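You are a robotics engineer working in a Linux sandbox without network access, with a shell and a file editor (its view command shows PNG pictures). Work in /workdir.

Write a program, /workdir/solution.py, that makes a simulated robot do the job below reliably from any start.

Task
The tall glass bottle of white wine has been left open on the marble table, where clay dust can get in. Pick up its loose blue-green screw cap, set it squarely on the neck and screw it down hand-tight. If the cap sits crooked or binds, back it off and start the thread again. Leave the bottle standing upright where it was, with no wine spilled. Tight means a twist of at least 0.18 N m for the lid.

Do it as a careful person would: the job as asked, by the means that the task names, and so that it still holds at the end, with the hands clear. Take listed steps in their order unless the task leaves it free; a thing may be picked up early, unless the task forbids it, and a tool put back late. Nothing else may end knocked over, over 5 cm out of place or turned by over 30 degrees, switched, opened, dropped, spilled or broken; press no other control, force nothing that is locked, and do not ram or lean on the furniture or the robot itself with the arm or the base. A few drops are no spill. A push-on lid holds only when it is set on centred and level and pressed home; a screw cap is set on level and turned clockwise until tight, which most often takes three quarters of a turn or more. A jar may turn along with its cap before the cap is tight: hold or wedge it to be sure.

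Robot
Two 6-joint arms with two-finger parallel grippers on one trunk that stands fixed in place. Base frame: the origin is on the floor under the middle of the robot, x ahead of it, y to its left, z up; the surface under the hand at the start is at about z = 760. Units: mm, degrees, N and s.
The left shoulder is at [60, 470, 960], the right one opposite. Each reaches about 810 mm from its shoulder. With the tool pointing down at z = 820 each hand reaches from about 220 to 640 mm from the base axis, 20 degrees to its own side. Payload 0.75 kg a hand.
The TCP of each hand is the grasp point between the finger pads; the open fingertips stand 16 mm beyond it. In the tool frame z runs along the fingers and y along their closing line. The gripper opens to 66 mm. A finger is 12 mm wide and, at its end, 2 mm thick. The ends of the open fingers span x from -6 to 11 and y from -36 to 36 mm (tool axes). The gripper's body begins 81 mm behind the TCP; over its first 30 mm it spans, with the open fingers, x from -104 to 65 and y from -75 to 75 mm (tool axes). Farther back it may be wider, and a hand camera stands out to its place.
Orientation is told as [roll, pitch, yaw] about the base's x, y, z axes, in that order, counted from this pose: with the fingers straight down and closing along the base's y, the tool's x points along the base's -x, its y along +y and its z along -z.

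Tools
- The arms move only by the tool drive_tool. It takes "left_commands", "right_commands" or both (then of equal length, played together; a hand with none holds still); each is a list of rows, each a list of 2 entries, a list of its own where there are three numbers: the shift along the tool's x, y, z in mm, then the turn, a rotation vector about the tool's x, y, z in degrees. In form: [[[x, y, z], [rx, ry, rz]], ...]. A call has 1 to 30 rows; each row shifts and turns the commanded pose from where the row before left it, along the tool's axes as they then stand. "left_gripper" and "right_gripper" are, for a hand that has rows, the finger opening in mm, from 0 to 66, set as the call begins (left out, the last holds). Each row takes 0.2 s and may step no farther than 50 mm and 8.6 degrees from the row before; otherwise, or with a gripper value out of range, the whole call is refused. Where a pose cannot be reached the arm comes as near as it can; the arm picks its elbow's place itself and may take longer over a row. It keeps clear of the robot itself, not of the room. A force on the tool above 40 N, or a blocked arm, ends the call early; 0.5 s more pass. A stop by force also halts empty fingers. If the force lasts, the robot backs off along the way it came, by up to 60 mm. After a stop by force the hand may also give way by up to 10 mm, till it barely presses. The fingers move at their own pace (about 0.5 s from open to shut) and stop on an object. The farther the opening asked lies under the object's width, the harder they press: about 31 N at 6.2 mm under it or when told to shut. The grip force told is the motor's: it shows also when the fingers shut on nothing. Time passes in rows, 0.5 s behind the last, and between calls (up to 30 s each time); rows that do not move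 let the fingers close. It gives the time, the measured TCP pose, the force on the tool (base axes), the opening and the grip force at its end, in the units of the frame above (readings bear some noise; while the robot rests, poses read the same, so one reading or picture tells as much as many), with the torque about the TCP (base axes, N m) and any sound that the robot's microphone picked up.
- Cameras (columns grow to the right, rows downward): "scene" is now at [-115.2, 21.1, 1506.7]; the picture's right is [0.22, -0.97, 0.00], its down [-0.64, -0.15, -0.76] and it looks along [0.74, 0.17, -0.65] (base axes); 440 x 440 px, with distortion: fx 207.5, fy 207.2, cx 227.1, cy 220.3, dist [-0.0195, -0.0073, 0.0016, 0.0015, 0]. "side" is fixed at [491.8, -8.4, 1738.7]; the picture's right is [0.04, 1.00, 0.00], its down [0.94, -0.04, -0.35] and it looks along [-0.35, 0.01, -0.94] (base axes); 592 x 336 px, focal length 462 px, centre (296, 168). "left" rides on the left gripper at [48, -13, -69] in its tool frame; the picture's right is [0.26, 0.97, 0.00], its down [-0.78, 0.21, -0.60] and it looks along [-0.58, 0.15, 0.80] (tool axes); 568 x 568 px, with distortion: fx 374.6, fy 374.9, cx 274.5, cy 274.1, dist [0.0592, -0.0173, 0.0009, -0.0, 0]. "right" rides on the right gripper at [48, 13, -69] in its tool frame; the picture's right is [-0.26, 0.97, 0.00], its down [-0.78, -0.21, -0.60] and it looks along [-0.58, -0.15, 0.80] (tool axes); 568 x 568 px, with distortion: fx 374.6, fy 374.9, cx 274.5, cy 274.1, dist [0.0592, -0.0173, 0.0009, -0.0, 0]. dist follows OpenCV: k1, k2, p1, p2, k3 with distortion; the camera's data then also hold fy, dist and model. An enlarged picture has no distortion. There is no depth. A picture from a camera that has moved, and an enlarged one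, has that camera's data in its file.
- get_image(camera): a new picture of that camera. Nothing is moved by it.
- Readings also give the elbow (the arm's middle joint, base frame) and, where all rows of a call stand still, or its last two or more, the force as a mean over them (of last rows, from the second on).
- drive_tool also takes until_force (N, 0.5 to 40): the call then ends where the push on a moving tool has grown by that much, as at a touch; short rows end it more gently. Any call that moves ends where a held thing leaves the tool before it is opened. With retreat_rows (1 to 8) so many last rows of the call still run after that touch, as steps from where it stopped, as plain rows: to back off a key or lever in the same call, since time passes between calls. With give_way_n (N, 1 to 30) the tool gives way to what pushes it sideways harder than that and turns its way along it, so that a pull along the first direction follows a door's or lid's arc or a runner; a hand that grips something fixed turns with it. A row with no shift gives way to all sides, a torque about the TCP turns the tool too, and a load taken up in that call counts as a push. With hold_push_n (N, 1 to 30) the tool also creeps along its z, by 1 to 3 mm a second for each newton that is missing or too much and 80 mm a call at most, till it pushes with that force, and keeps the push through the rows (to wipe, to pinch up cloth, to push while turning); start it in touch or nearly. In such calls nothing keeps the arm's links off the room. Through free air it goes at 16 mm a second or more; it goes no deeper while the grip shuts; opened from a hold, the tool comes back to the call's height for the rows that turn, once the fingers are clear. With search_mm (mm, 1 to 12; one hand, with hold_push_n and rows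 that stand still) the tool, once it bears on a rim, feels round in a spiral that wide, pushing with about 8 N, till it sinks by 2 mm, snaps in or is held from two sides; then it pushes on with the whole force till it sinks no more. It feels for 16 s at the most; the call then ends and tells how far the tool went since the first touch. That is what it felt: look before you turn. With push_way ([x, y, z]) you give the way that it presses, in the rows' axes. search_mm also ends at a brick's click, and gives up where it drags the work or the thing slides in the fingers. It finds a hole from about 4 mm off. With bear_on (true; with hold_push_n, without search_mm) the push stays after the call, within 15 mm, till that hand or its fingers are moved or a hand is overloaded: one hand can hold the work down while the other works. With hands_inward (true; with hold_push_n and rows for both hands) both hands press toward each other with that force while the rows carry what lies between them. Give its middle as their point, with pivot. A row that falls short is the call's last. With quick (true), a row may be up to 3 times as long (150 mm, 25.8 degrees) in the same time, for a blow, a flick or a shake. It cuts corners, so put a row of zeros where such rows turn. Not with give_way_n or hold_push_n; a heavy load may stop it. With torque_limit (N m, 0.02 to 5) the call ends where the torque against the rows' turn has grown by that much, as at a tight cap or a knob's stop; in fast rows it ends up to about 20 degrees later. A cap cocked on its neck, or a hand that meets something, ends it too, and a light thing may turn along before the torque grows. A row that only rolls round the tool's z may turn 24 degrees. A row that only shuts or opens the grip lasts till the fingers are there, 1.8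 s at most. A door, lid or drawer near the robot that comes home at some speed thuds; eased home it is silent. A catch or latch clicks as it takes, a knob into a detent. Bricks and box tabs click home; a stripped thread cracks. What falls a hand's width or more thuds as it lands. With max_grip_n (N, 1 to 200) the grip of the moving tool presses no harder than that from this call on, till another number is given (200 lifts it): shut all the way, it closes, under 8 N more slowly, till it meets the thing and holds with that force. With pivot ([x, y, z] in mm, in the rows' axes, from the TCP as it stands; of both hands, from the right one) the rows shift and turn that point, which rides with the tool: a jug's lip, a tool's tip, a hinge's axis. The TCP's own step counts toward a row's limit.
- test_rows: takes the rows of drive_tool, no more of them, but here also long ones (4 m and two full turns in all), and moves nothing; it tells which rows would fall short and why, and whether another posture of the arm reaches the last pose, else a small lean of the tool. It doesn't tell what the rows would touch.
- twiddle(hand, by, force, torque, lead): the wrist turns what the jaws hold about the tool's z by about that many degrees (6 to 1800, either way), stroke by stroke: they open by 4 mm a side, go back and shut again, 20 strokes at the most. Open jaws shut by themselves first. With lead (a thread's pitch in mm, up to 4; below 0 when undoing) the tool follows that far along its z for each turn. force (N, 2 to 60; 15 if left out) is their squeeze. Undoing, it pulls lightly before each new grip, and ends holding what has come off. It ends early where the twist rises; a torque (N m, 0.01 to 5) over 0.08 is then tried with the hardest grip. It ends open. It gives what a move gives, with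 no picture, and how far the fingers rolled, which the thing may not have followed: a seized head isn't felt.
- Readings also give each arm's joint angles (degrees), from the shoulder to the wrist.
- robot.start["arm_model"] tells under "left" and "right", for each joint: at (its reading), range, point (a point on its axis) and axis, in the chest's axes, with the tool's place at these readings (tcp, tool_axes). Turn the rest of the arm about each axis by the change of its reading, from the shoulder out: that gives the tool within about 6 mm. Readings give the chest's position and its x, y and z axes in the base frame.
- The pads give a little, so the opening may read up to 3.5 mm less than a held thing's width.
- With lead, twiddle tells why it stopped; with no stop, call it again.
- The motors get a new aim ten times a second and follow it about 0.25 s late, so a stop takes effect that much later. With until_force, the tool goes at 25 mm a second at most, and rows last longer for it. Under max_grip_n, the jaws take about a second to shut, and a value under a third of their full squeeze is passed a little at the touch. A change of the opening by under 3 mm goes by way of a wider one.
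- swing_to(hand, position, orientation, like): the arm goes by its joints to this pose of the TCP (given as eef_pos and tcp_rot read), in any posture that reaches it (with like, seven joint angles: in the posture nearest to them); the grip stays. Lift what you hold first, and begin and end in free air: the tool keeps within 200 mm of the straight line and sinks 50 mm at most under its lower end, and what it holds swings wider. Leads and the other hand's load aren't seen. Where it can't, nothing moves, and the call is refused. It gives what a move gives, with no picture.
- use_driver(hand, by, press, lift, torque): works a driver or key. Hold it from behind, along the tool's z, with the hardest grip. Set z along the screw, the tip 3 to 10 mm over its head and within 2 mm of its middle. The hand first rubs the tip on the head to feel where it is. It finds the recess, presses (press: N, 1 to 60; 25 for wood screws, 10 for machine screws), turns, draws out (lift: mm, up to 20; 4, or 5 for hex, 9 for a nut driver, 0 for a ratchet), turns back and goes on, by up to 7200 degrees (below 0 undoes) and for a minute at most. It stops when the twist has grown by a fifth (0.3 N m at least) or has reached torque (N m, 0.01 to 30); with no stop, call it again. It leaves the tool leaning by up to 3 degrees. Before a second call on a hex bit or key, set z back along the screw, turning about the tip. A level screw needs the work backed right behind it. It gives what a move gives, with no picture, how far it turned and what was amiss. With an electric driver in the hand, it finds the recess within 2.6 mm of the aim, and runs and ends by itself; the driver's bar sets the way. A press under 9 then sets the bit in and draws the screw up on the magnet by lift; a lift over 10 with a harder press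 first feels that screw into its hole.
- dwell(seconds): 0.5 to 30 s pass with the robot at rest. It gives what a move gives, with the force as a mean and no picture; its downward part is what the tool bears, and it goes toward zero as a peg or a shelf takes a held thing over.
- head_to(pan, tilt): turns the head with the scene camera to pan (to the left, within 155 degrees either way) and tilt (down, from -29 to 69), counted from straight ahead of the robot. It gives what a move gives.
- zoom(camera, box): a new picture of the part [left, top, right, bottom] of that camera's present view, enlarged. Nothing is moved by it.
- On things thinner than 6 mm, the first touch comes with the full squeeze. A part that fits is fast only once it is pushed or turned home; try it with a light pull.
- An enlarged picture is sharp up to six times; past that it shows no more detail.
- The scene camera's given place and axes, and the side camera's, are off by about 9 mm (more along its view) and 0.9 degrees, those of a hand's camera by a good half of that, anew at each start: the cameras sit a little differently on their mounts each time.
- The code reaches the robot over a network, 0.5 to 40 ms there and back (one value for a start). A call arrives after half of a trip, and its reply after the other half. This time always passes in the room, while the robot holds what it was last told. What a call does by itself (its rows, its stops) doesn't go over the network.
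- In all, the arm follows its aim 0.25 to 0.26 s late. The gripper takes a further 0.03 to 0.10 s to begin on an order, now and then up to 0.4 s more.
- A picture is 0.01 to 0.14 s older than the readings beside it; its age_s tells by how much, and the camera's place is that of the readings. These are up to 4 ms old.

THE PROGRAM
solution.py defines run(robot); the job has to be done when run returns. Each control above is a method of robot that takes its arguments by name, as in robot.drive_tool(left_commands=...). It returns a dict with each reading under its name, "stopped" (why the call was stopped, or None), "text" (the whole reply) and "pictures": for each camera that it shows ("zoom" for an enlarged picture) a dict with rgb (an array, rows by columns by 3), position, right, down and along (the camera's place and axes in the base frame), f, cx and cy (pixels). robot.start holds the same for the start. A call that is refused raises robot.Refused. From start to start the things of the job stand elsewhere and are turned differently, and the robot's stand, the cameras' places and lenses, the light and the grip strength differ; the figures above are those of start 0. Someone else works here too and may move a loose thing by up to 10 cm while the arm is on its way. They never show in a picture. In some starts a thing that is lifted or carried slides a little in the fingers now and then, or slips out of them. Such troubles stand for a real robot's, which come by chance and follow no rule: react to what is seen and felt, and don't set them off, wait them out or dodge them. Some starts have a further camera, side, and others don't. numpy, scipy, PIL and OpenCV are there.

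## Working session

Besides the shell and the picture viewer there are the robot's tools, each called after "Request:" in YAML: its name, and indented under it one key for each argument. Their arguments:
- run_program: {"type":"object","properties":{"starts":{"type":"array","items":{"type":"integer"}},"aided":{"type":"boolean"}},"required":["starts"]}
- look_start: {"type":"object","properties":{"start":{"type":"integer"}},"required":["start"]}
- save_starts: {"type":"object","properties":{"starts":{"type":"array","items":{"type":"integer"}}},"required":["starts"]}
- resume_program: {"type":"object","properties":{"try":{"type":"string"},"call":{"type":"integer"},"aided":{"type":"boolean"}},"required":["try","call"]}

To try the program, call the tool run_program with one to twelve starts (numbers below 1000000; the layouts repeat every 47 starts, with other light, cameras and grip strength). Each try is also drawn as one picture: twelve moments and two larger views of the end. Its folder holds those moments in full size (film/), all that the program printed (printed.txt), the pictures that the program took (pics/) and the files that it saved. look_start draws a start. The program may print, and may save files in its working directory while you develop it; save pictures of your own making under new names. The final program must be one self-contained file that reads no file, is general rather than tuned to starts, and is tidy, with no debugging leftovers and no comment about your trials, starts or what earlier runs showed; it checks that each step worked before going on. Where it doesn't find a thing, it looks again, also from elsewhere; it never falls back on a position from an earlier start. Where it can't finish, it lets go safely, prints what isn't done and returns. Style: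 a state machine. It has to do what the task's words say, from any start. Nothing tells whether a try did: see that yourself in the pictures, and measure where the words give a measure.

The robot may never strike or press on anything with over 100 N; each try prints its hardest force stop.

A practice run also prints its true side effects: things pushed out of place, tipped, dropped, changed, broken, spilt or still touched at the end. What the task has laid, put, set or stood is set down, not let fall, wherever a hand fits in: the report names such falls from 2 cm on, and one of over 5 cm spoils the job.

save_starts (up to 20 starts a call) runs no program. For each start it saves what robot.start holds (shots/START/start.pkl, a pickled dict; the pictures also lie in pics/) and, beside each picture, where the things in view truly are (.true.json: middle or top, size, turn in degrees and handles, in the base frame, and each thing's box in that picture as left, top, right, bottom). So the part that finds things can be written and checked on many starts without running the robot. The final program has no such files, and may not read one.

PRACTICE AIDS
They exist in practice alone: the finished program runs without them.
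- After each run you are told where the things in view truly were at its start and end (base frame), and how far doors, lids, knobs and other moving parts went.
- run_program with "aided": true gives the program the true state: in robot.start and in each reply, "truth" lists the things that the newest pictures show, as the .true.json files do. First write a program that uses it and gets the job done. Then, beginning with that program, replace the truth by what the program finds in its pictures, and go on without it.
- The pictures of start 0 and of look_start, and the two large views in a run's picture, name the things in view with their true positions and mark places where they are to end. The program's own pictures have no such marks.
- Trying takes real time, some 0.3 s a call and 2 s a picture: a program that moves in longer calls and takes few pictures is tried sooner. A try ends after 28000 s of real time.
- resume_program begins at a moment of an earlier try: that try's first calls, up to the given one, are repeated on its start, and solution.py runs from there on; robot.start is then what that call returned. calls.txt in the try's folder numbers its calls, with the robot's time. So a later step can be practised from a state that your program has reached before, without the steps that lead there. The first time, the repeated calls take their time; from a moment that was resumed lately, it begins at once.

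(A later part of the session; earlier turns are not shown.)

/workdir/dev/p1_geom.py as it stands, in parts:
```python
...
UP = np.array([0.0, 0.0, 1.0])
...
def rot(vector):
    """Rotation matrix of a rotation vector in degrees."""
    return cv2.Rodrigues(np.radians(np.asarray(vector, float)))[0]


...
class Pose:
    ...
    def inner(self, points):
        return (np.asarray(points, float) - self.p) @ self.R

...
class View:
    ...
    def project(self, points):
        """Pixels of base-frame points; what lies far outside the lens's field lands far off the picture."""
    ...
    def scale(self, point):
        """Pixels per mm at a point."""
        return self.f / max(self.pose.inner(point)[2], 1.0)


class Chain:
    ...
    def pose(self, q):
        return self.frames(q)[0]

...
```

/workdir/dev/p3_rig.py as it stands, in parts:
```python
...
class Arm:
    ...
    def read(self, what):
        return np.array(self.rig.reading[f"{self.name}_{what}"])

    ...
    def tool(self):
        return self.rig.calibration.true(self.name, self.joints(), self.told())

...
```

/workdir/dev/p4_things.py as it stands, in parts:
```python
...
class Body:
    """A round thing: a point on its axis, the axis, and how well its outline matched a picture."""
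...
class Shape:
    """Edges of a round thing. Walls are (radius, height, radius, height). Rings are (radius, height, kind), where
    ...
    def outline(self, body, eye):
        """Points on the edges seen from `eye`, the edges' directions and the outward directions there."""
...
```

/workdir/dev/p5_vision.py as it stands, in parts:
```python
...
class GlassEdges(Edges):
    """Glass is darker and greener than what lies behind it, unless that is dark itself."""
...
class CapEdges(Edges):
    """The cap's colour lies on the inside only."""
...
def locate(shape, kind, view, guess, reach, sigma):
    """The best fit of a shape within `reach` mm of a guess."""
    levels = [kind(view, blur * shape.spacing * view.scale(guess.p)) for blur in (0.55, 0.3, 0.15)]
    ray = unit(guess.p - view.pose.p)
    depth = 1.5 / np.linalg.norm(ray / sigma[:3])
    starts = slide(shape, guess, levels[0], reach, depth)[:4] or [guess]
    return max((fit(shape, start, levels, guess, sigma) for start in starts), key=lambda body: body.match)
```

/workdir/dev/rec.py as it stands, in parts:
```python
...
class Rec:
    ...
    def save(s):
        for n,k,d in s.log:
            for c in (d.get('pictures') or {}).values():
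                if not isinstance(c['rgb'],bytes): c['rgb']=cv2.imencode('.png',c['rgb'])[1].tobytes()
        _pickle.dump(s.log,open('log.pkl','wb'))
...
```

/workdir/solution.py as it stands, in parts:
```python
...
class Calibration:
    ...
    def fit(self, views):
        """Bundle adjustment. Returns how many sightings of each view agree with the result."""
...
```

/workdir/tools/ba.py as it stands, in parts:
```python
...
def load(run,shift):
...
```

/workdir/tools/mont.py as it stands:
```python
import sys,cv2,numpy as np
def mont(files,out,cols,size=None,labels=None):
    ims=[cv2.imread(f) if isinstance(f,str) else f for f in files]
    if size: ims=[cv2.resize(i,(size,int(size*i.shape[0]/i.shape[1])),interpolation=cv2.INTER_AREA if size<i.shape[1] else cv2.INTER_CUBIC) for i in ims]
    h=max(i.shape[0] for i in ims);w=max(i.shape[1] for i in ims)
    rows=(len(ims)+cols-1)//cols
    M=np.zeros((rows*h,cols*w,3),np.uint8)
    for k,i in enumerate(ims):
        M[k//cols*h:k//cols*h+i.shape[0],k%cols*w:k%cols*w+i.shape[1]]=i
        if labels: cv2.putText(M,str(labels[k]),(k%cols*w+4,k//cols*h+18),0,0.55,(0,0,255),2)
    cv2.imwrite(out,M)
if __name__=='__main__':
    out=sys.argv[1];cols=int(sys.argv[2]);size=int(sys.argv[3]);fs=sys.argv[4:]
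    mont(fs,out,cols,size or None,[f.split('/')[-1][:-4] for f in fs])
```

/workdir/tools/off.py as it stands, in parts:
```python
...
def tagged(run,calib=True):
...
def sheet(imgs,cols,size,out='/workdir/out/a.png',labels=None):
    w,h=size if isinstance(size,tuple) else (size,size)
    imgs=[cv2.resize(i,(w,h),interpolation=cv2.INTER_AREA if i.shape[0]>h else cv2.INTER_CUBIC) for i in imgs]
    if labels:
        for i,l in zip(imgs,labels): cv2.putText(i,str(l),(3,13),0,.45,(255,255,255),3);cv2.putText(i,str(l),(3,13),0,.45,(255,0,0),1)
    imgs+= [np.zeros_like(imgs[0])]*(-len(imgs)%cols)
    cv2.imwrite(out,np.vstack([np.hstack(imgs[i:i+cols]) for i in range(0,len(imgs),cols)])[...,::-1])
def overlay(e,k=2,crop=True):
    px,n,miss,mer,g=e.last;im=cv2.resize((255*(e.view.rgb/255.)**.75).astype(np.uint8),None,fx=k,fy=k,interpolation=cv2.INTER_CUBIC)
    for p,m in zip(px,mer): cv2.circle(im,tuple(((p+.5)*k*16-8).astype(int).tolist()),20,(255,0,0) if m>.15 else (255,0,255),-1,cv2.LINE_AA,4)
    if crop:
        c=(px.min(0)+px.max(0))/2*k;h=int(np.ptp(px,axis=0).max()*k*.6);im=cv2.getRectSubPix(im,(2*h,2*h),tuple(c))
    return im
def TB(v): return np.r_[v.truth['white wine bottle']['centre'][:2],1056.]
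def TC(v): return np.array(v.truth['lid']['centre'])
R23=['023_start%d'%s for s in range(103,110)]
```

View /workdir/out/a.png

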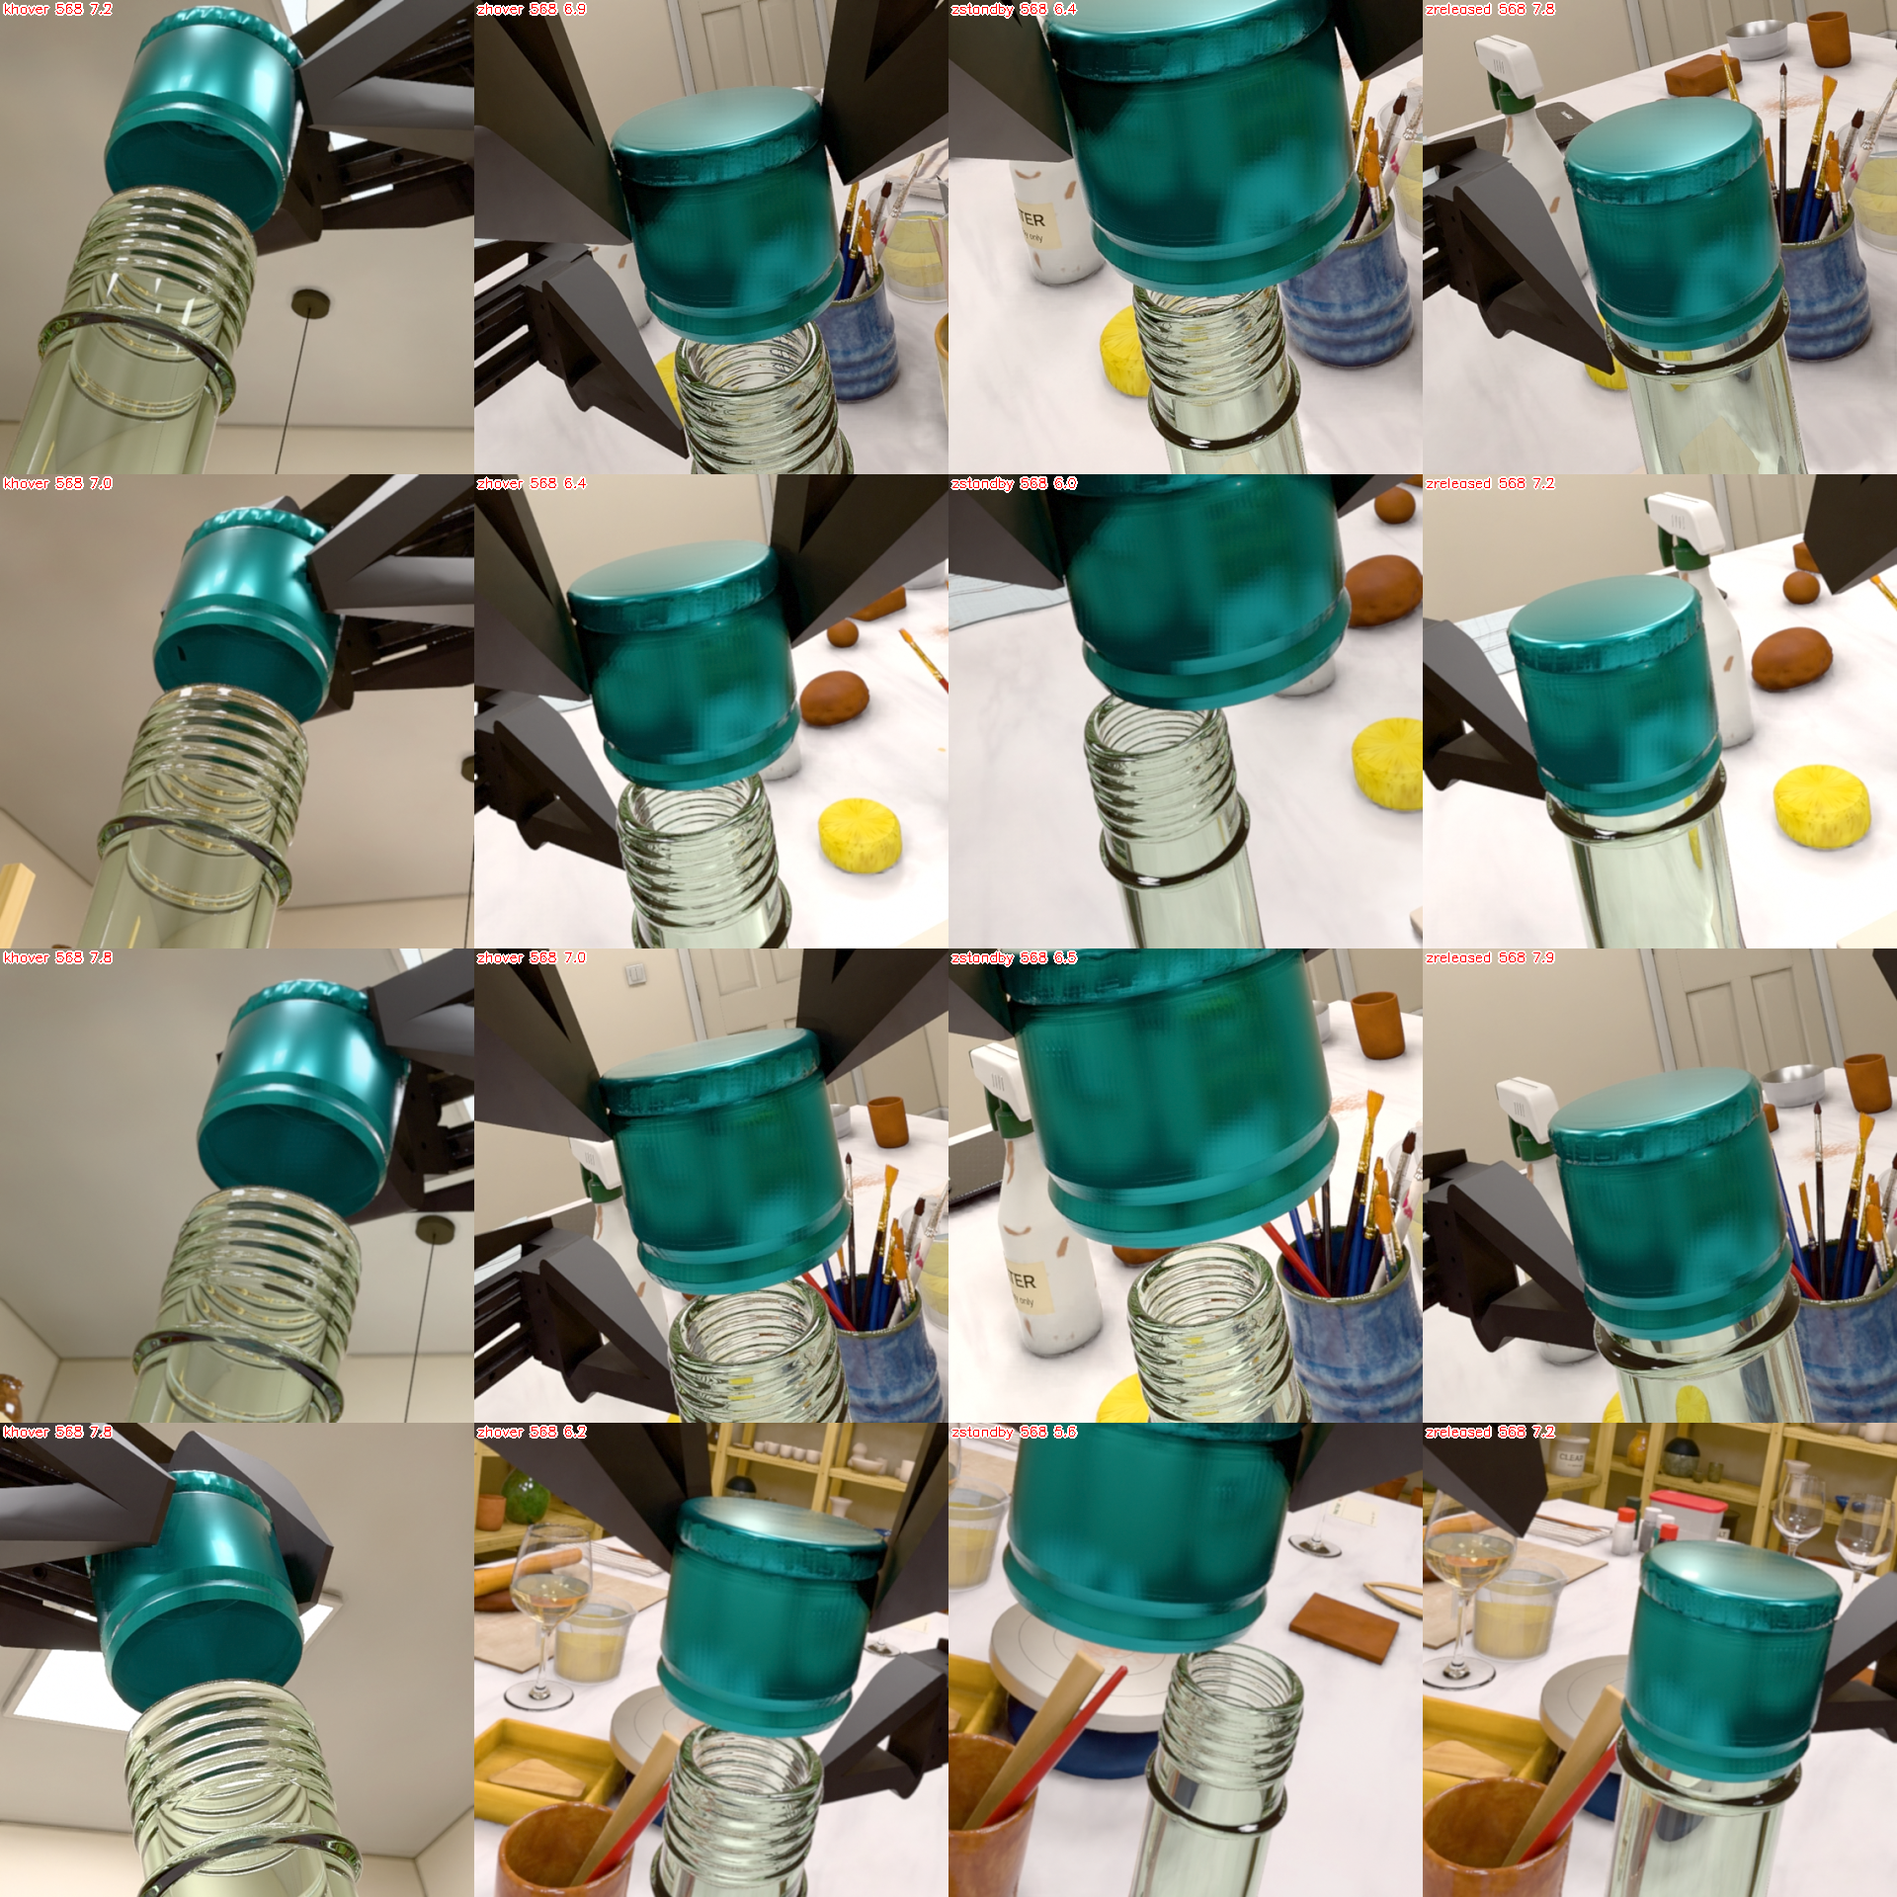

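```bash
cd /workdir && cat > tools/shapefit.py <<'E'
exec(open('/workdir/tools/off.py').read())
names='wall knurl band rb hb rt ht thread smooth n1 n2 rm hm rbu hbu rbd hbd rbl hbl rtl htl rml hml'.split()
th=np.array([16.1,16.45,16.3,15.8,0.,15.8,23.8, 14.0,13.3,13.3,13.6,13.2,0.,15.4,-23.5,15.4,-23.5, 15.8,0,16.2,23.3,13.3,-.3])
import os
if os.path.exists('/workdir/out/th.npy'): th=np.load('/workdir/out/th.npy')
def shapes(t,below):
    d=dict(zip(names,t));s='l' if below else ''
    cap=Shape([(d['wall'],6,d['wall'],18),(d['knurl'],20,d['knurl'],23),(d['band'],1.5,d['band'],3.5)],[(d['rb'+s],d['hb'+s],'bottom'),(d['rt'+s],d['ht'+s],'top')],1.)
    b='d' if below else 'u'
    lower=[(d['n2'],-44,d['n1'],-28)];bead=[(d['rb'+b],d['hb'+b],'near')]
    neck=Shape(lower+[(d['thread'],-14,d['thread'],-2),(d['smooth'],-21,d['smooth'],-17)],bead+[(d['rm'+s],d['hm'+s],'top')],1.)
    return cap,neck,Shape(lower,bead,1.)
D=[]
for run in R23:
    L,V,c=tagged(run)
    for v in V:
        if v.tag in('khover','zhover','zstandby','zreleased','zdone'):
            v.run=run;v.below=v.tag=='khover';v.on=v.tag in('zreleased','zdone');D.append(v)
def measure(v):
    cap,neck,low=shapes(th,v.below);neck=low if v.on else neck
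    if not hasattr(v,'cap'):
        v.cap=locate(cap,CapEdges,v,Body(TC(v)-12*UP),12,np.array([6,6,6,1.5]))
        v.lc=[CapEdges(v,b*v.scale(TB(v))) for b in(.3,.15)];v.ln=[GlassEdges(v,b*v.scale(TB(v))) for b in(.3,.15)]
    v.rel=TC(v)-12*UP-TB(v)
    if v.on: v.rel[:2]=0
    v.cap=fit(cap,v.cap,v.lc,Body(v.cap.p),np.array([6,6,6,1.]))
    g=Body(v.cap.p-v.rel);v.neck=fit(neck,g,v.ln,g,np.array([1,1,.7,.7]))
    return cap,neck
def parts(v,t,x):
    cap,neck,low=shapes(t,v.below);neck=low if v.on else neck;out=[]
    for sh,b,dx in((cap,v.cap,np.r_[x[:3],x[6:8]]),(neck,v.neck,np.r_[x[3:6],x[8:10]])):
        px,n,miss,mer,g=b.last;sc=v.scale(b.p)
        P=sh.outline(Body(b.p+dx[:3],rot([dx[3],dx[4],0])@b.axis),v.pose.p)[0]
        if len(P)!=len(px): return None
        out.append((((v.project(P)-px)*n).sum(1)/sc-miss)*np.sqrt(mer/(1+(miss/.25)**2))/.5)
    ta=lambda b,d:np.degrees(np.cross(UP,b.axis))[:2]+d
    rel=(v.cap.p+x[:3]-v.neck.p-x[3:6]-v.rel)/(np.array([.15,.15,.35]) if v.on else .45)
    return np.r_[out[0],out[1],rel,ta(v.neck,x[8:10])/.8,(ta(v.cap,x[6:8])-ta(v.neck,x[8:10]))/(.4 if v.on else 1.5)]
if __name__=='__main__':
  TS=np.full(len(th),.5);TS[1]=.01;th0=th.copy()
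  for it in range(5):
    H=np.diag(TS**-2.);b=(th-th0)/TS**2
    for v in D:
        measure(v);x=np.zeros(10);r=parts(v,th,x)
        if v.cap.match<.3: continue
        Jt=[]
        for e in np.eye(len(th))*1e-4:
            p=parts(v,th+e,x);Jt.append((p-r)/1e-4 if p is not None else 0*r)
        Jt=np.array(Jt).T;Jx=np.array([(parts(v,th,x+e)-r)/1e-3 for e in np.eye(10)*1e-3]).T
        Hx=np.linalg.inv(Jx.T@Jx);C=Jt.T@Jx;H+=Jt.T@Jt-C@Hx@C.T;b+=Jt.T@r-C@Hx@(Jx.T@r)
    th=th-np.linalg.solve(H,b);print(' '.join(f'{n}={t:.2f}' for n,t in zip(names,th)))
  np.save('/workdir/out/th.npy',th)
  for v in D: measure(v);print(v.run[-3:],v.tag,'%.2f %.2f'%(v.cap.match,v.neck.match),(v.cap.p-v.neck.p-v.rel).round(1),(v.neck.p-TB(v)).round(1),'%.1f %.1f'%(v.cap.tilt,v.neck.tilt))
E
rm -f out/th.npy; time python3 tools/shapefit.py
```

```text
wall=16.08 knurl=16.45 band=16.19 rb=15.65 hb=-0.24 rt=15.73 ht=23.86 thread=14.01 smooth=13.29 n1=13.34 n2=13.59 rm=13.21 hm=-0.01 rbu=15.39 hbu=-23.31 rbd=15.40 hbd=-23.48 rbl=15.80 hbl=0.08 rtl=16.21 htl=23.35 rml=13.34 hml=-0.41
wall=16.05 knurl=16.45 band=16.11 rb=15.55 hb=-0.38 rt=15.69 ht=23.88 thread=14.03 smooth=13.28 n1=13.38 n2=13.56 rm=13.21 hm=-0.01 rbu=15.40 hbu=-23.17 rbd=15.41 hbd=-23.45 rbl=15.80 hbl=0.12 rtl=16.21 htl=23.37 rml=13.37 hml=-0.50
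wall=16.03 knurl=16.45 band=16.04 rb=15.48 hb=-0.46 rt=15.67 ht=23.88 thread=14.05 smooth=13.29 n1=13.43 n2=13.53 rm=13.20 hm=-0.01 rbu=15.40 hbu=-23.10 rbd=15.42 hbd=-23.45 rbl=15.79 hbl=0.16 rtl=16.20 htl=23.39 rml=13.43 hml=-0.58
wall=16.00 knurl=16.45 band=16.00 rb=15.44 hb=-0.49 rt=15.66 ht=23.88 thread=14.08 smooth=13.30 n1=13.46 n2=13.51 rm=13.22 hm=-0.03 rbu=15.41 hbu=-23.05 rbd=15.43 hbd=-23.42 rbl=15.79 hbl=0.20 rtl=16.20 htl=23.39 rml=13.49 hml=-0.65
wall=15.98 knurl=16.45 band=15.96 rb=15.41 hb=-0.51 rt=15.65 ht=23.86 thread=14.10 smooth=13.32 n1=13.49 n2=13.49 rm=13.22 hm=-0.04 rbu=15.43 hbu=-23.01 rbd=15.44 hbd=-23.39 rbl=15.79 hbl=0.24 rtl=16.19 htl=23.37 rml=13.55 hml=-0.68
103 zstandby 0.45 0.50 [ 0.2 -0.3  0.1] [ 4.9  8.7 -4.2] 0.3 0.1
103 zhover 0.41 0.30 [-0.3 -0.2  0.4] [2.6 1.  1.4] 1.1 0.1
103 khover 0.53 0.49 [ 0.1 -1.   0.4] [4.3 5.  1.4] 0.2 0.1
103 zhover 0.41 0.26 [0.4 0.2 0.2] [ 2.  -0.6  2.2] 0.4 0.1
103 khover 0.50 0.50 [ 0.7 -0.6  0.6] [4.  5.8 0.4] 0.3 0.2
103 zreleased 0.46 0.46 [ 0.4 -0.3  0.2] [1.8 0.7 2.1] 1.4 0.5
103 zdone 0.47 0.61 [0.5 1.  0.2] [3.9 6.1 0.2] 0.2 0.4
104 zstandby 0.58 0.50 [ 0.4 -1.3  1.2] [-5.8  4.1 -2.5] 0.4 0.3
104 zhover 0.37 0.49 [-0.  -1.3  0.7] [-5.4  3.5 -1.9] 0.8 0.2
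104 khover 0.42 0.42 [ 0.2 -0.7 -0. ] [-2.   2.2  3.1] 0.7 0.4
104 zhover 0.38 0.44 [ 0.1 -0.1  0.2] [-6.8  2.5 -0.6] 0.9 0.5
104 khover 0.45 0.45 [-0.  -0.1  0.4] [-2.5  2.9  2.5] 0.6 0.4
104 zreleased 0.44 0.58 [-0.2 -0.8 -0.2] [-6.   3.3  4. ] 0.3 0.9
104 zdone 0.43 0.54 [ 0.1  0.6 -0.4] [-6.3  1.4 -0.4] 0.1 0.5
105 zstandby 0.49 0.45 [ 0.4  0.6 -0.8] [ 0.2  0.5 -5.3] 0.4 0.4
105 zhover 0.49 0.32 [ 0.3 -0.   0.1] [ 0.2  0.7 -6.3] 0.2 0.3
105 khover 0.44 0.48 [ 0.4 -1.6  0.7] [-9.4 -6.3  5.5] 0.1 0.4
105 zhover 0.52 0.32 [-0.2 -0.4 -0.2] [ 1.1  1.5 -6. ] 0.7 0.2
105 khover 0.45 0.50 [ 1.1 -1.5  0.5] [-9.7 -5.8  5.1] 0.4 0.7
105 zreleased 0.39 0.51 [ 0.4 -0.  -0.3] [-0.7 -1.8 -4.3] 0.6 0.1
105 zdone 0.49 0.49 [-0.3 -0.2  0. ] [ 1.8  0.7 -6.5] 0.1 0.7
106 zstandby 0.57 0.33 [-0.2 -0.1  0.3] [-13.9  -3.5  -1.6] 0.6 0.5
106 zhover 0.43 0.49 [ 0.6 -0.4 -0.8] [-14.9  -2.   -0.5] 0.8 0.1
106 khover 0.34 0.43 [-0.3 -0.1  0.2] [-9.2  4.1 -3.1] 0.5 0.4
106 zhover 0.47 0.60 [ 0.6 -1.8 -0.8] [-14.9  -1.7   0.3] 1.0 0.1
106 khover 0.37 0.63 [-0.1 -0.1  0.4] [-8.4  4.4 -4.2] 0.5 0.4
106 zreleased 0.41 0.34 [ 0.1 -0.1  0.2] [-15.7   6.5   5.4] 1.1 0.6
106 zdone 0.37 0.55 [ 0.7 -0.7 -0.5] [-11.8  -0.5   2. ] 0.6 0.6
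107 zstandby 0.50 0.47 [ 0.   0.4 -0. ] [-0.6  6.1 -1.3] 1.8 1.4
107 zhover 0.41 0.55 [ 0.4 -1.1 -0.8] [-0.9  7.4  0. ] 1.9 0.5
107 khover 0.33 0.30 [-0.5 -0.2 -0.4] [-1.3 11.1 10.2] 1.1 0.3
107 zhover 0.44 0.47 [-0.1  0.7  0.3] [ 0.6  5.  -1. ] 2.4 0.0
107 khover 0.32 0.48 [-1.1 -0.9 -0.1] [-6.4  2.8 -1.1] 1.1 0.6
107 zreleased 0.43 0.43 [ 0.3 -0.9 -0.2] [-0.7  7.   2.7] 0.7 0.5
107 zdone 0.45 0.60 [ 1.6 -1.  -1. ] [-0.5  7.4 -0.1] 0.3 0.7
108 zstandby 0.58 0.23 [ 0.1 -0.3  0. ] [-10.4   7.8  -4.5] 0.4 0.8
108 zhover 0.39 0.43 [ 0.  -0.9  0.8] [-11.7   8.3  -4.9] 0.7 0.6
108 khover 0.37 0.49 [ 0.  -0.5  0. ] [ 4.2  0.9 -6.7] 0.6 0.5
108 zhover 0.31 0.30 [ 0.4 -0.2  0.4] [-13.   -0.3   0.6] 1.3 0.1
108 khover 0.41 0.46 [ 0.3 -0.3  0.6] [ 2.6  2.  -4.2] 2.3 0.5
108 zreleased 0.38 0.39 [0.3 0.1 0.1] [-13.   -2.2   2.6] 1.1 0.3
108 zdone 0.37 0.38 [ 0.2 -0.6 -0.4] [-14.4  -2.7   1.8] 0.8 0.2
109 zstandby 0.61 0.61 [-0.1 -1.2  0.8] [-4.8  1.3 -1.3] 0.6 0.3
109 zhover 0.42 0.59 [-0.1  1.9 -1.2] [-4.8 -2.2  1. ] 0.6 0.3
109 khover 0.38 0.48 [ 0.9 -0.9  0.2] [-2.2  1.7  2.2] 0.5 0.3
109 zhover 0.42 0.48 [0.2 0.  0.1] [-5.5 -0.4  0.4] 1.4 0.6
109 khover 0.37 0.58 [ 0.2 -0.   0.9] [-1.9  1.4  0.1] 0.3 0.3
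109 zreleased 0.44 0.52 [-0.   0.  -0.8] [-5.6 -1.5  5.5] 0.3 0.6
109 zdone 0.47 0.60 [ 0.  -0.4  0.4] [-4.9 -0.5  0.2] 0.5 0.7
real	0m24.279s
user	0m24.153s
sys	0m0.891s
```

```bash
cd /workdir && cat > /tmp/a.py <<'E'
__name__='x';exec(open('/workdir/tools/shapefit.py').read())
ims=[];lab=[]
for v in D:
    if v.run[-3:] in('103','106','107','108') and v.tag in('zhover','khover','zreleased'):
        measure(v);ims.append(overlay(v.cap)[::-1,::-1].copy());lab.append(f'{v.run[-3:]} {v.tag} {v.cap.match:.2f}')
sheet(ims,5,400,labels=lab)
E
python3 /tmp/a.py
```

```text
(no output)
```

View /workdir/out/a.png

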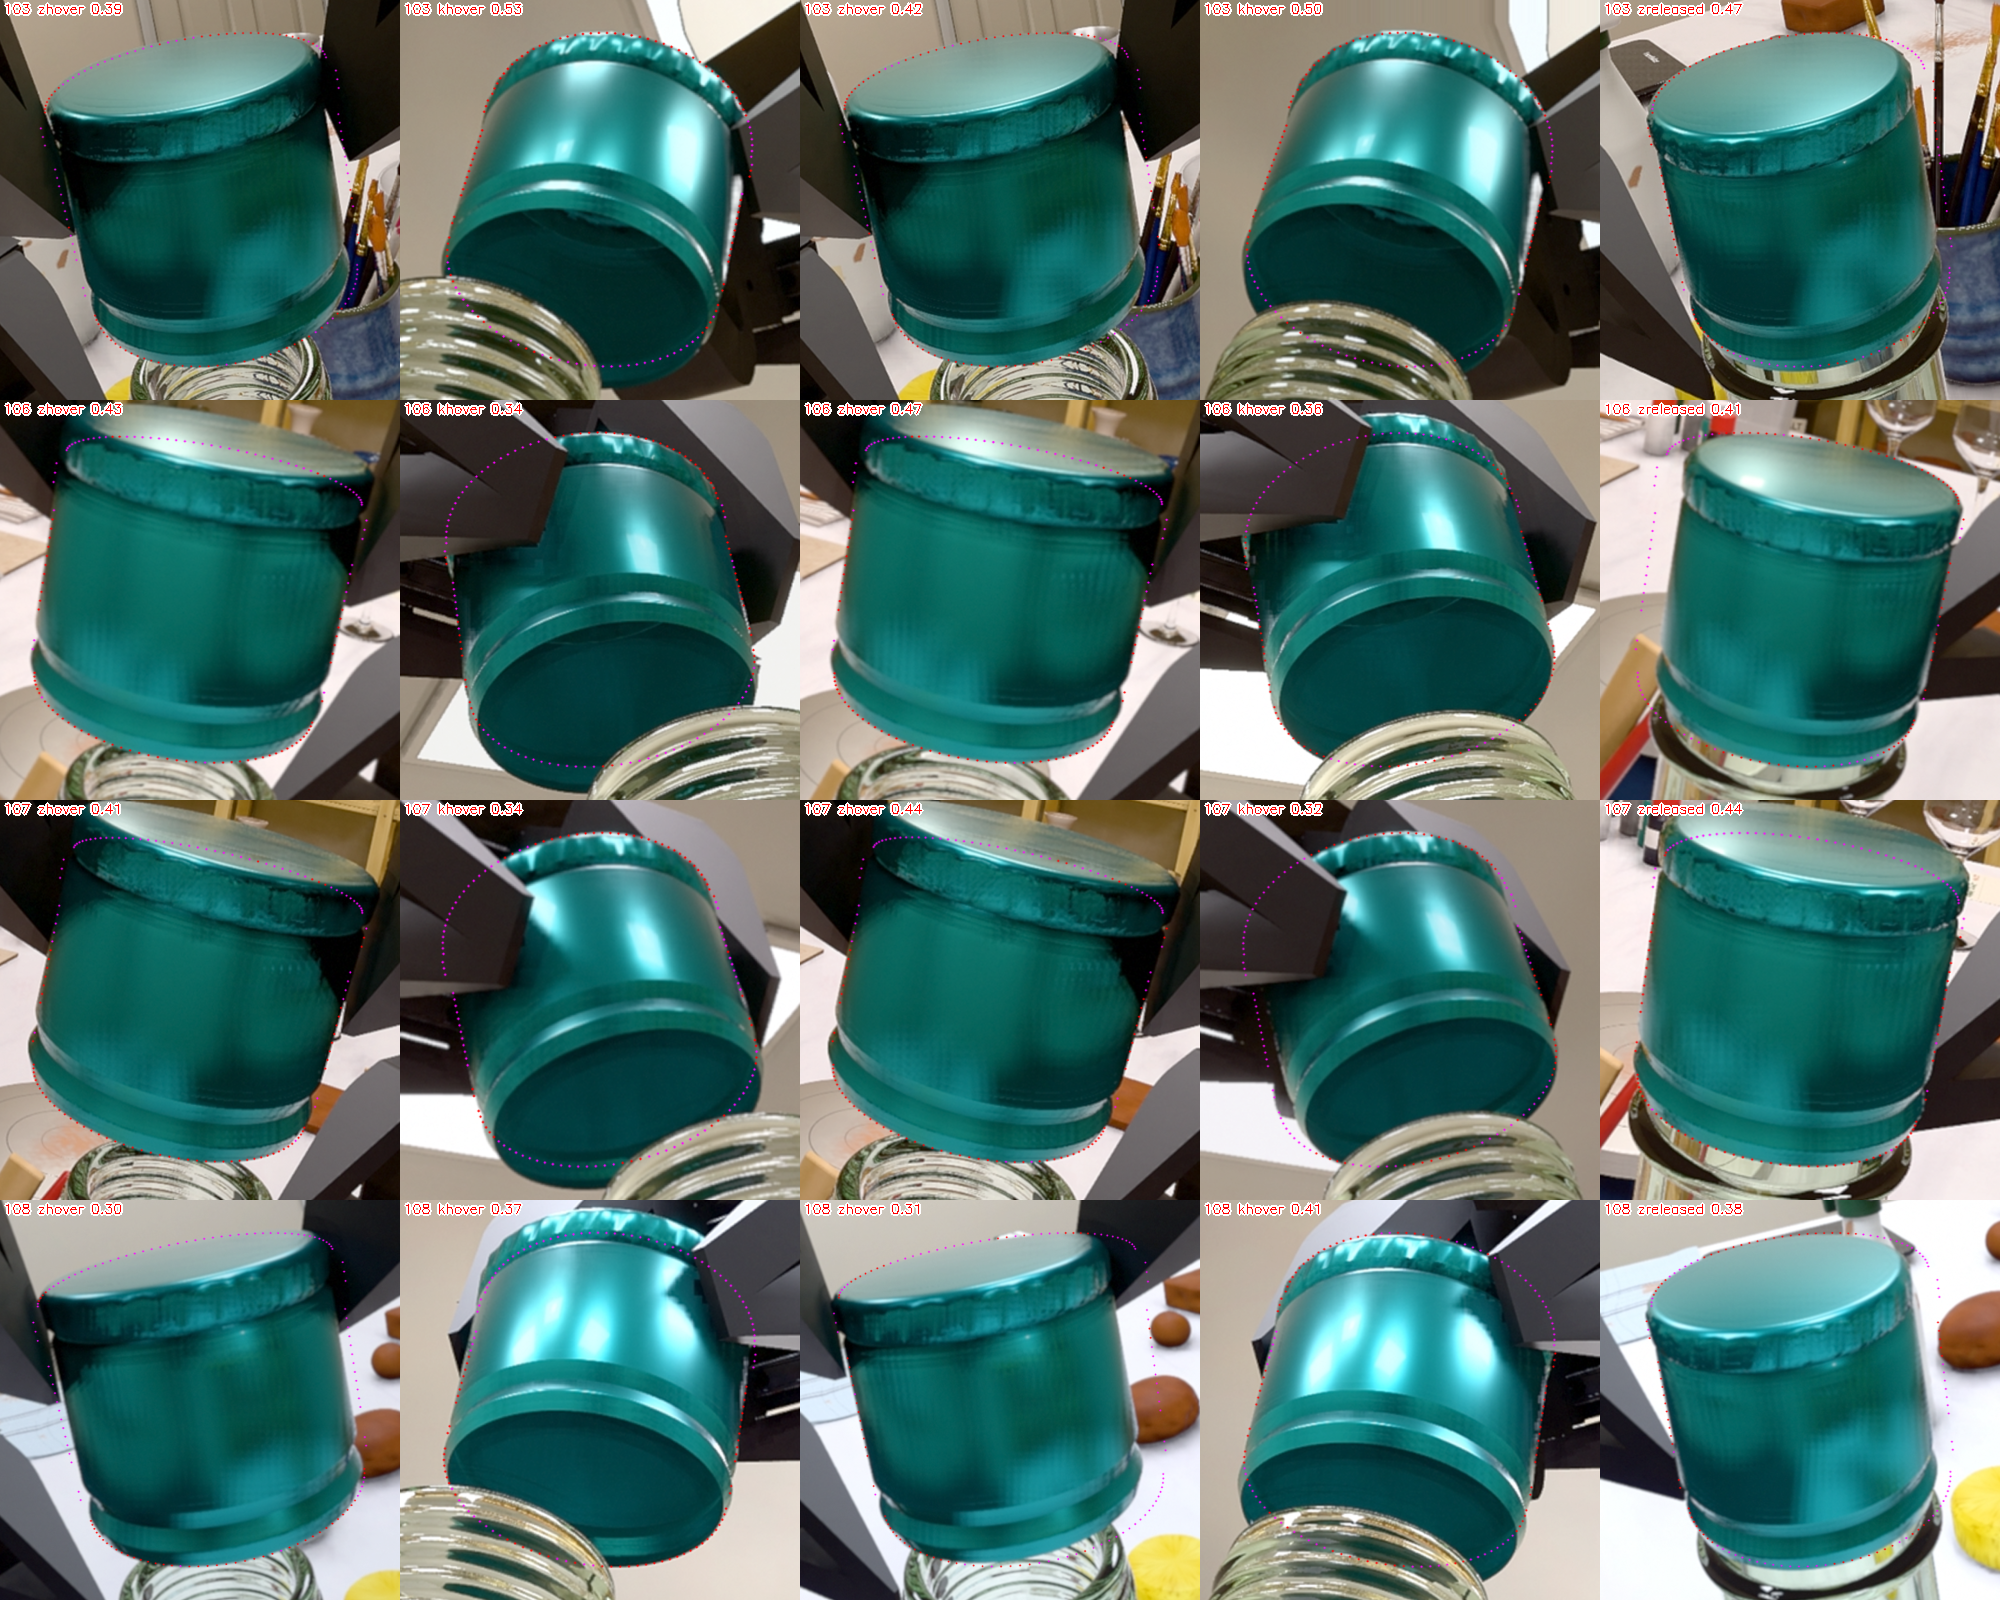

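```bash
cd /workdir && python3 - <<'E'
s=open('tools/shapefit.py').read()
s=s.replace("th=np.array([16.1,16.45,16.3,15.8,0.,15.8,23.8, 14.0,13.3,13.3,13.6,13.2,0.,15.4,-23.5,15.4,-23.5, 15.8,0,16.2,23.3,13.3,-.3])","th=np.array([16.0,16.45,16.2,15.6,-.5,15.6,25.3, 14.1,13.3,13.5,13.5,13.2,0.,15.4,-23.1,15.4,-23.4, 15.6,-.5,16.0,25,13.5,-.6])")
s=s.replace("(d['knurl'],20,d['knurl'],23)","(d['knurl'],21,d['knurl'],24)").replace("(d['band'],1.5,d['band'],3.5)","(d['band'],1,d['band'],3)")
open('tools/shapefit.py','w').write(s)
E
rm out/th.npy; python3 tools/shapefit.py | head -5; cat > /tmp/b.py <<'E'
__name__='x';exec(open('/workdir/tools/shapefit.py').read())
cap=shapes(th,False)[0]
for run in R23:
    L,V,c=tagged(run);out=[]
    for v in V:
        if v.tag in('prepick','near','at','shut','lift'):
            b=locate(cap,CapEdges,v,Body(TC(v)-12*UP),14,np.array([9,9,9,1.5]));out.append((v,b))
    (v0,b0),(v1,b1),(v2,b2)=out[:3]
    A=np.concatenate([(b.p-v.pose.p)-np.mean([b.p-v.pose.p for v,b in out[:3]],0) for v,b in out[:3]]);y=np.concatenate([-(v.pose.p-np.mean([v.pose.p for v,b in out[:3]],0)) for v,b in out[:3]])
    print(run,'scale %.3f'%(A@y/(A@A)),[(b.p-TC(v)+12*UP).round(1).tolist() for v,b in out[:3]],[v.tool.inner(b.p+12*b.axis).round(1).tolist() for v,b in out[3:]],out[3][0].opening)
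E
python3 /tmp/b.py; python3 /tmp/a.py; cat shots/0/pics/000_scene.true.json | head -c 1500
```

```text
wall=15.84 knurl=16.45 band=16.06 rb=15.30 hb=-0.97 rt=15.35 ht=25.67 thread=14.09 smooth=13.26 n1=13.42 n2=13.39 rm=13.18 hm=-0.02 rbu=15.31 hbu=-23.02 rbd=15.34 hbd=-23.51 rbl=15.51 hbl=-0.49 rtl=15.94 htl=25.17 rml=13.45 hml=-0.66
wall=15.72 knurl=16.45 band=15.93 rb=15.13 hb=-1.22 rt=15.24 ht=25.84 thread=14.08 smooth=13.25 n1=13.38 n2=13.36 rm=13.19 hm=-0.01 rbu=15.29 hbu=-22.95 rbd=15.31 hbd=-23.48 rbl=15.42 hbl=-0.63 rtl=15.86 htl=25.21 rml=13.40 hml=-0.62
wall=15.64 knurl=16.45 band=15.83 rb=15.05 hb=-1.34 rt=15.21 ht=25.96 thread=14.08 smooth=13.24 n1=13.38 n2=13.35 rm=13.24 hm=-0.07 rbu=15.30 hbu=-22.91 rbd=15.28 hbd=-23.41 rbl=15.34 hbl=-0.77 rtl=15.82 htl=25.23 rml=13.39 hml=-0.55
wall=15.60 knurl=16.45 band=15.72 rb=15.00 hb=-1.36 rt=15.20 ht=26.04 thread=14.08 smooth=13.23 n1=13.38 n2=13.35 rm=13.30 hm=-0.16 rbu=15.30 hbu=-22.87 rbd=15.26 hbd=-23.36 rbl=15.27 hbl=-0.87 rtl=15.81 htl=25.25 rml=13.37 hml=-0.51
wall=15.59 knurl=16.45 band=15.63 rb=14.99 hb=-1.34 rt=15.20 ht=26.11 thread=14.08 smooth=13.25 n1=13.40 n2=13.35 rm=13.37 hm=-0.24 rbu=15.32 hbu=-22.88 rbd=15.26 hbd=-23.36 rbl=15.24 hbl=-0.93 rtl=15.81 htl=25.29 rml=13.37 hml=-0.50
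023_start103 scale 0.936 [[14.6, 6.0, -5.5], [8.9, 8.8, -4.1], [7.7, 7.1, -2.3]] [[3.7, -0.1, 22.5], [4.6, 0.5, 21.2]] 31.8
023_start104 scale 0.901 [[4.4, 7.9, -3.6], [2.6, 9.0, -2.1], [-3.4, 3.0, 0.1]] [[5.1, -1.0, 14.5], [6.5, -0.1, 12.9]] 31.8
023_start105 scale 0.955 [[3.0, 8.9, -7.6], [3.4, 5.0, -4.9], [4.4, 5.3, -4.7]] [[10.0, -1.0, 21.9], [12.7, 0.8, 17.3]] 31.9
023_start106 scale 0.878 [[-6.8, -5.5, -3.0], [-9.5, -3.9, 0.8], [-13.9, -0.4, 5.3]] [[10.7, -1.3, -0.1], [13.0, -0.7, 5.8]] 30.2
023_start107 scale 0.926 [[8.3, 0.4, -1.6], [7.0, 1.4, 0.6], [5.1, 4.0, 2.8]] [[4.5, 2.7, 13.3], [7.5, 0.9, 8.9]] 32.3
023_start108 scale 0.947 [[-1.2, 9.3, -6.9], [-7.7, 10.9, -4.6], [-6.3, 10.5, -3.6]] [[5.0, -2.9, 19.3], [10.1, -0.4, 16.0]] 32.0
023_start109 scale 0.904 [[1.2, 4.5, -2.2], [-0.8, 1.9, 0.9], [-4.1, -1.1, 2.3]] [[3.5, -1.1, 14.9], [9.2, 0.3, 8.1]] 31.1
{"time_s": 0.0, "things": [{"name": "white wine bottle", "centre": [389.0, 41.0, 908.0], "size": [79.0, 79.0, 296.0], "yaw": 18.0, "tilt": 0, "foot_top_z": [760.0, 1056.0], "box": [240, 222, 262, 285]}, {"name": "lid", "centre": [370.0, -70.0, 772.0], "size": [33.0, 33.0, 24.0], "yaw": -180.0, "tilt": 0, "foot_top_z": [760.0, 784.0], "box": [273, 281, 282, 291]}, {"name": "glaze jar lid", "centre": [580.0, 70.0, 844.0], "size": [75.0, 74.0, 15.0], "yaw": -90.0, "tilt": 0, "foot_top_z": [836.0, 851.0], "box": [243, 224, 251, 238]}, {"name": "stirring stick", "centre": [579.0, -80.0, 853.0], "size": [16.0, 4.0, 180.0], "yaw": -177.0, "tilt": 21, "foot_top_z": [766.0, 940.0]}, {"name": "glaze brush", "centre": [571.0, -70.0, 854.0], "size": [18.0, 9.0, 190.0], "yaw": -174.0, "tilt": 27, "foot_top_z": [765.0, 943.0]}]}
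```

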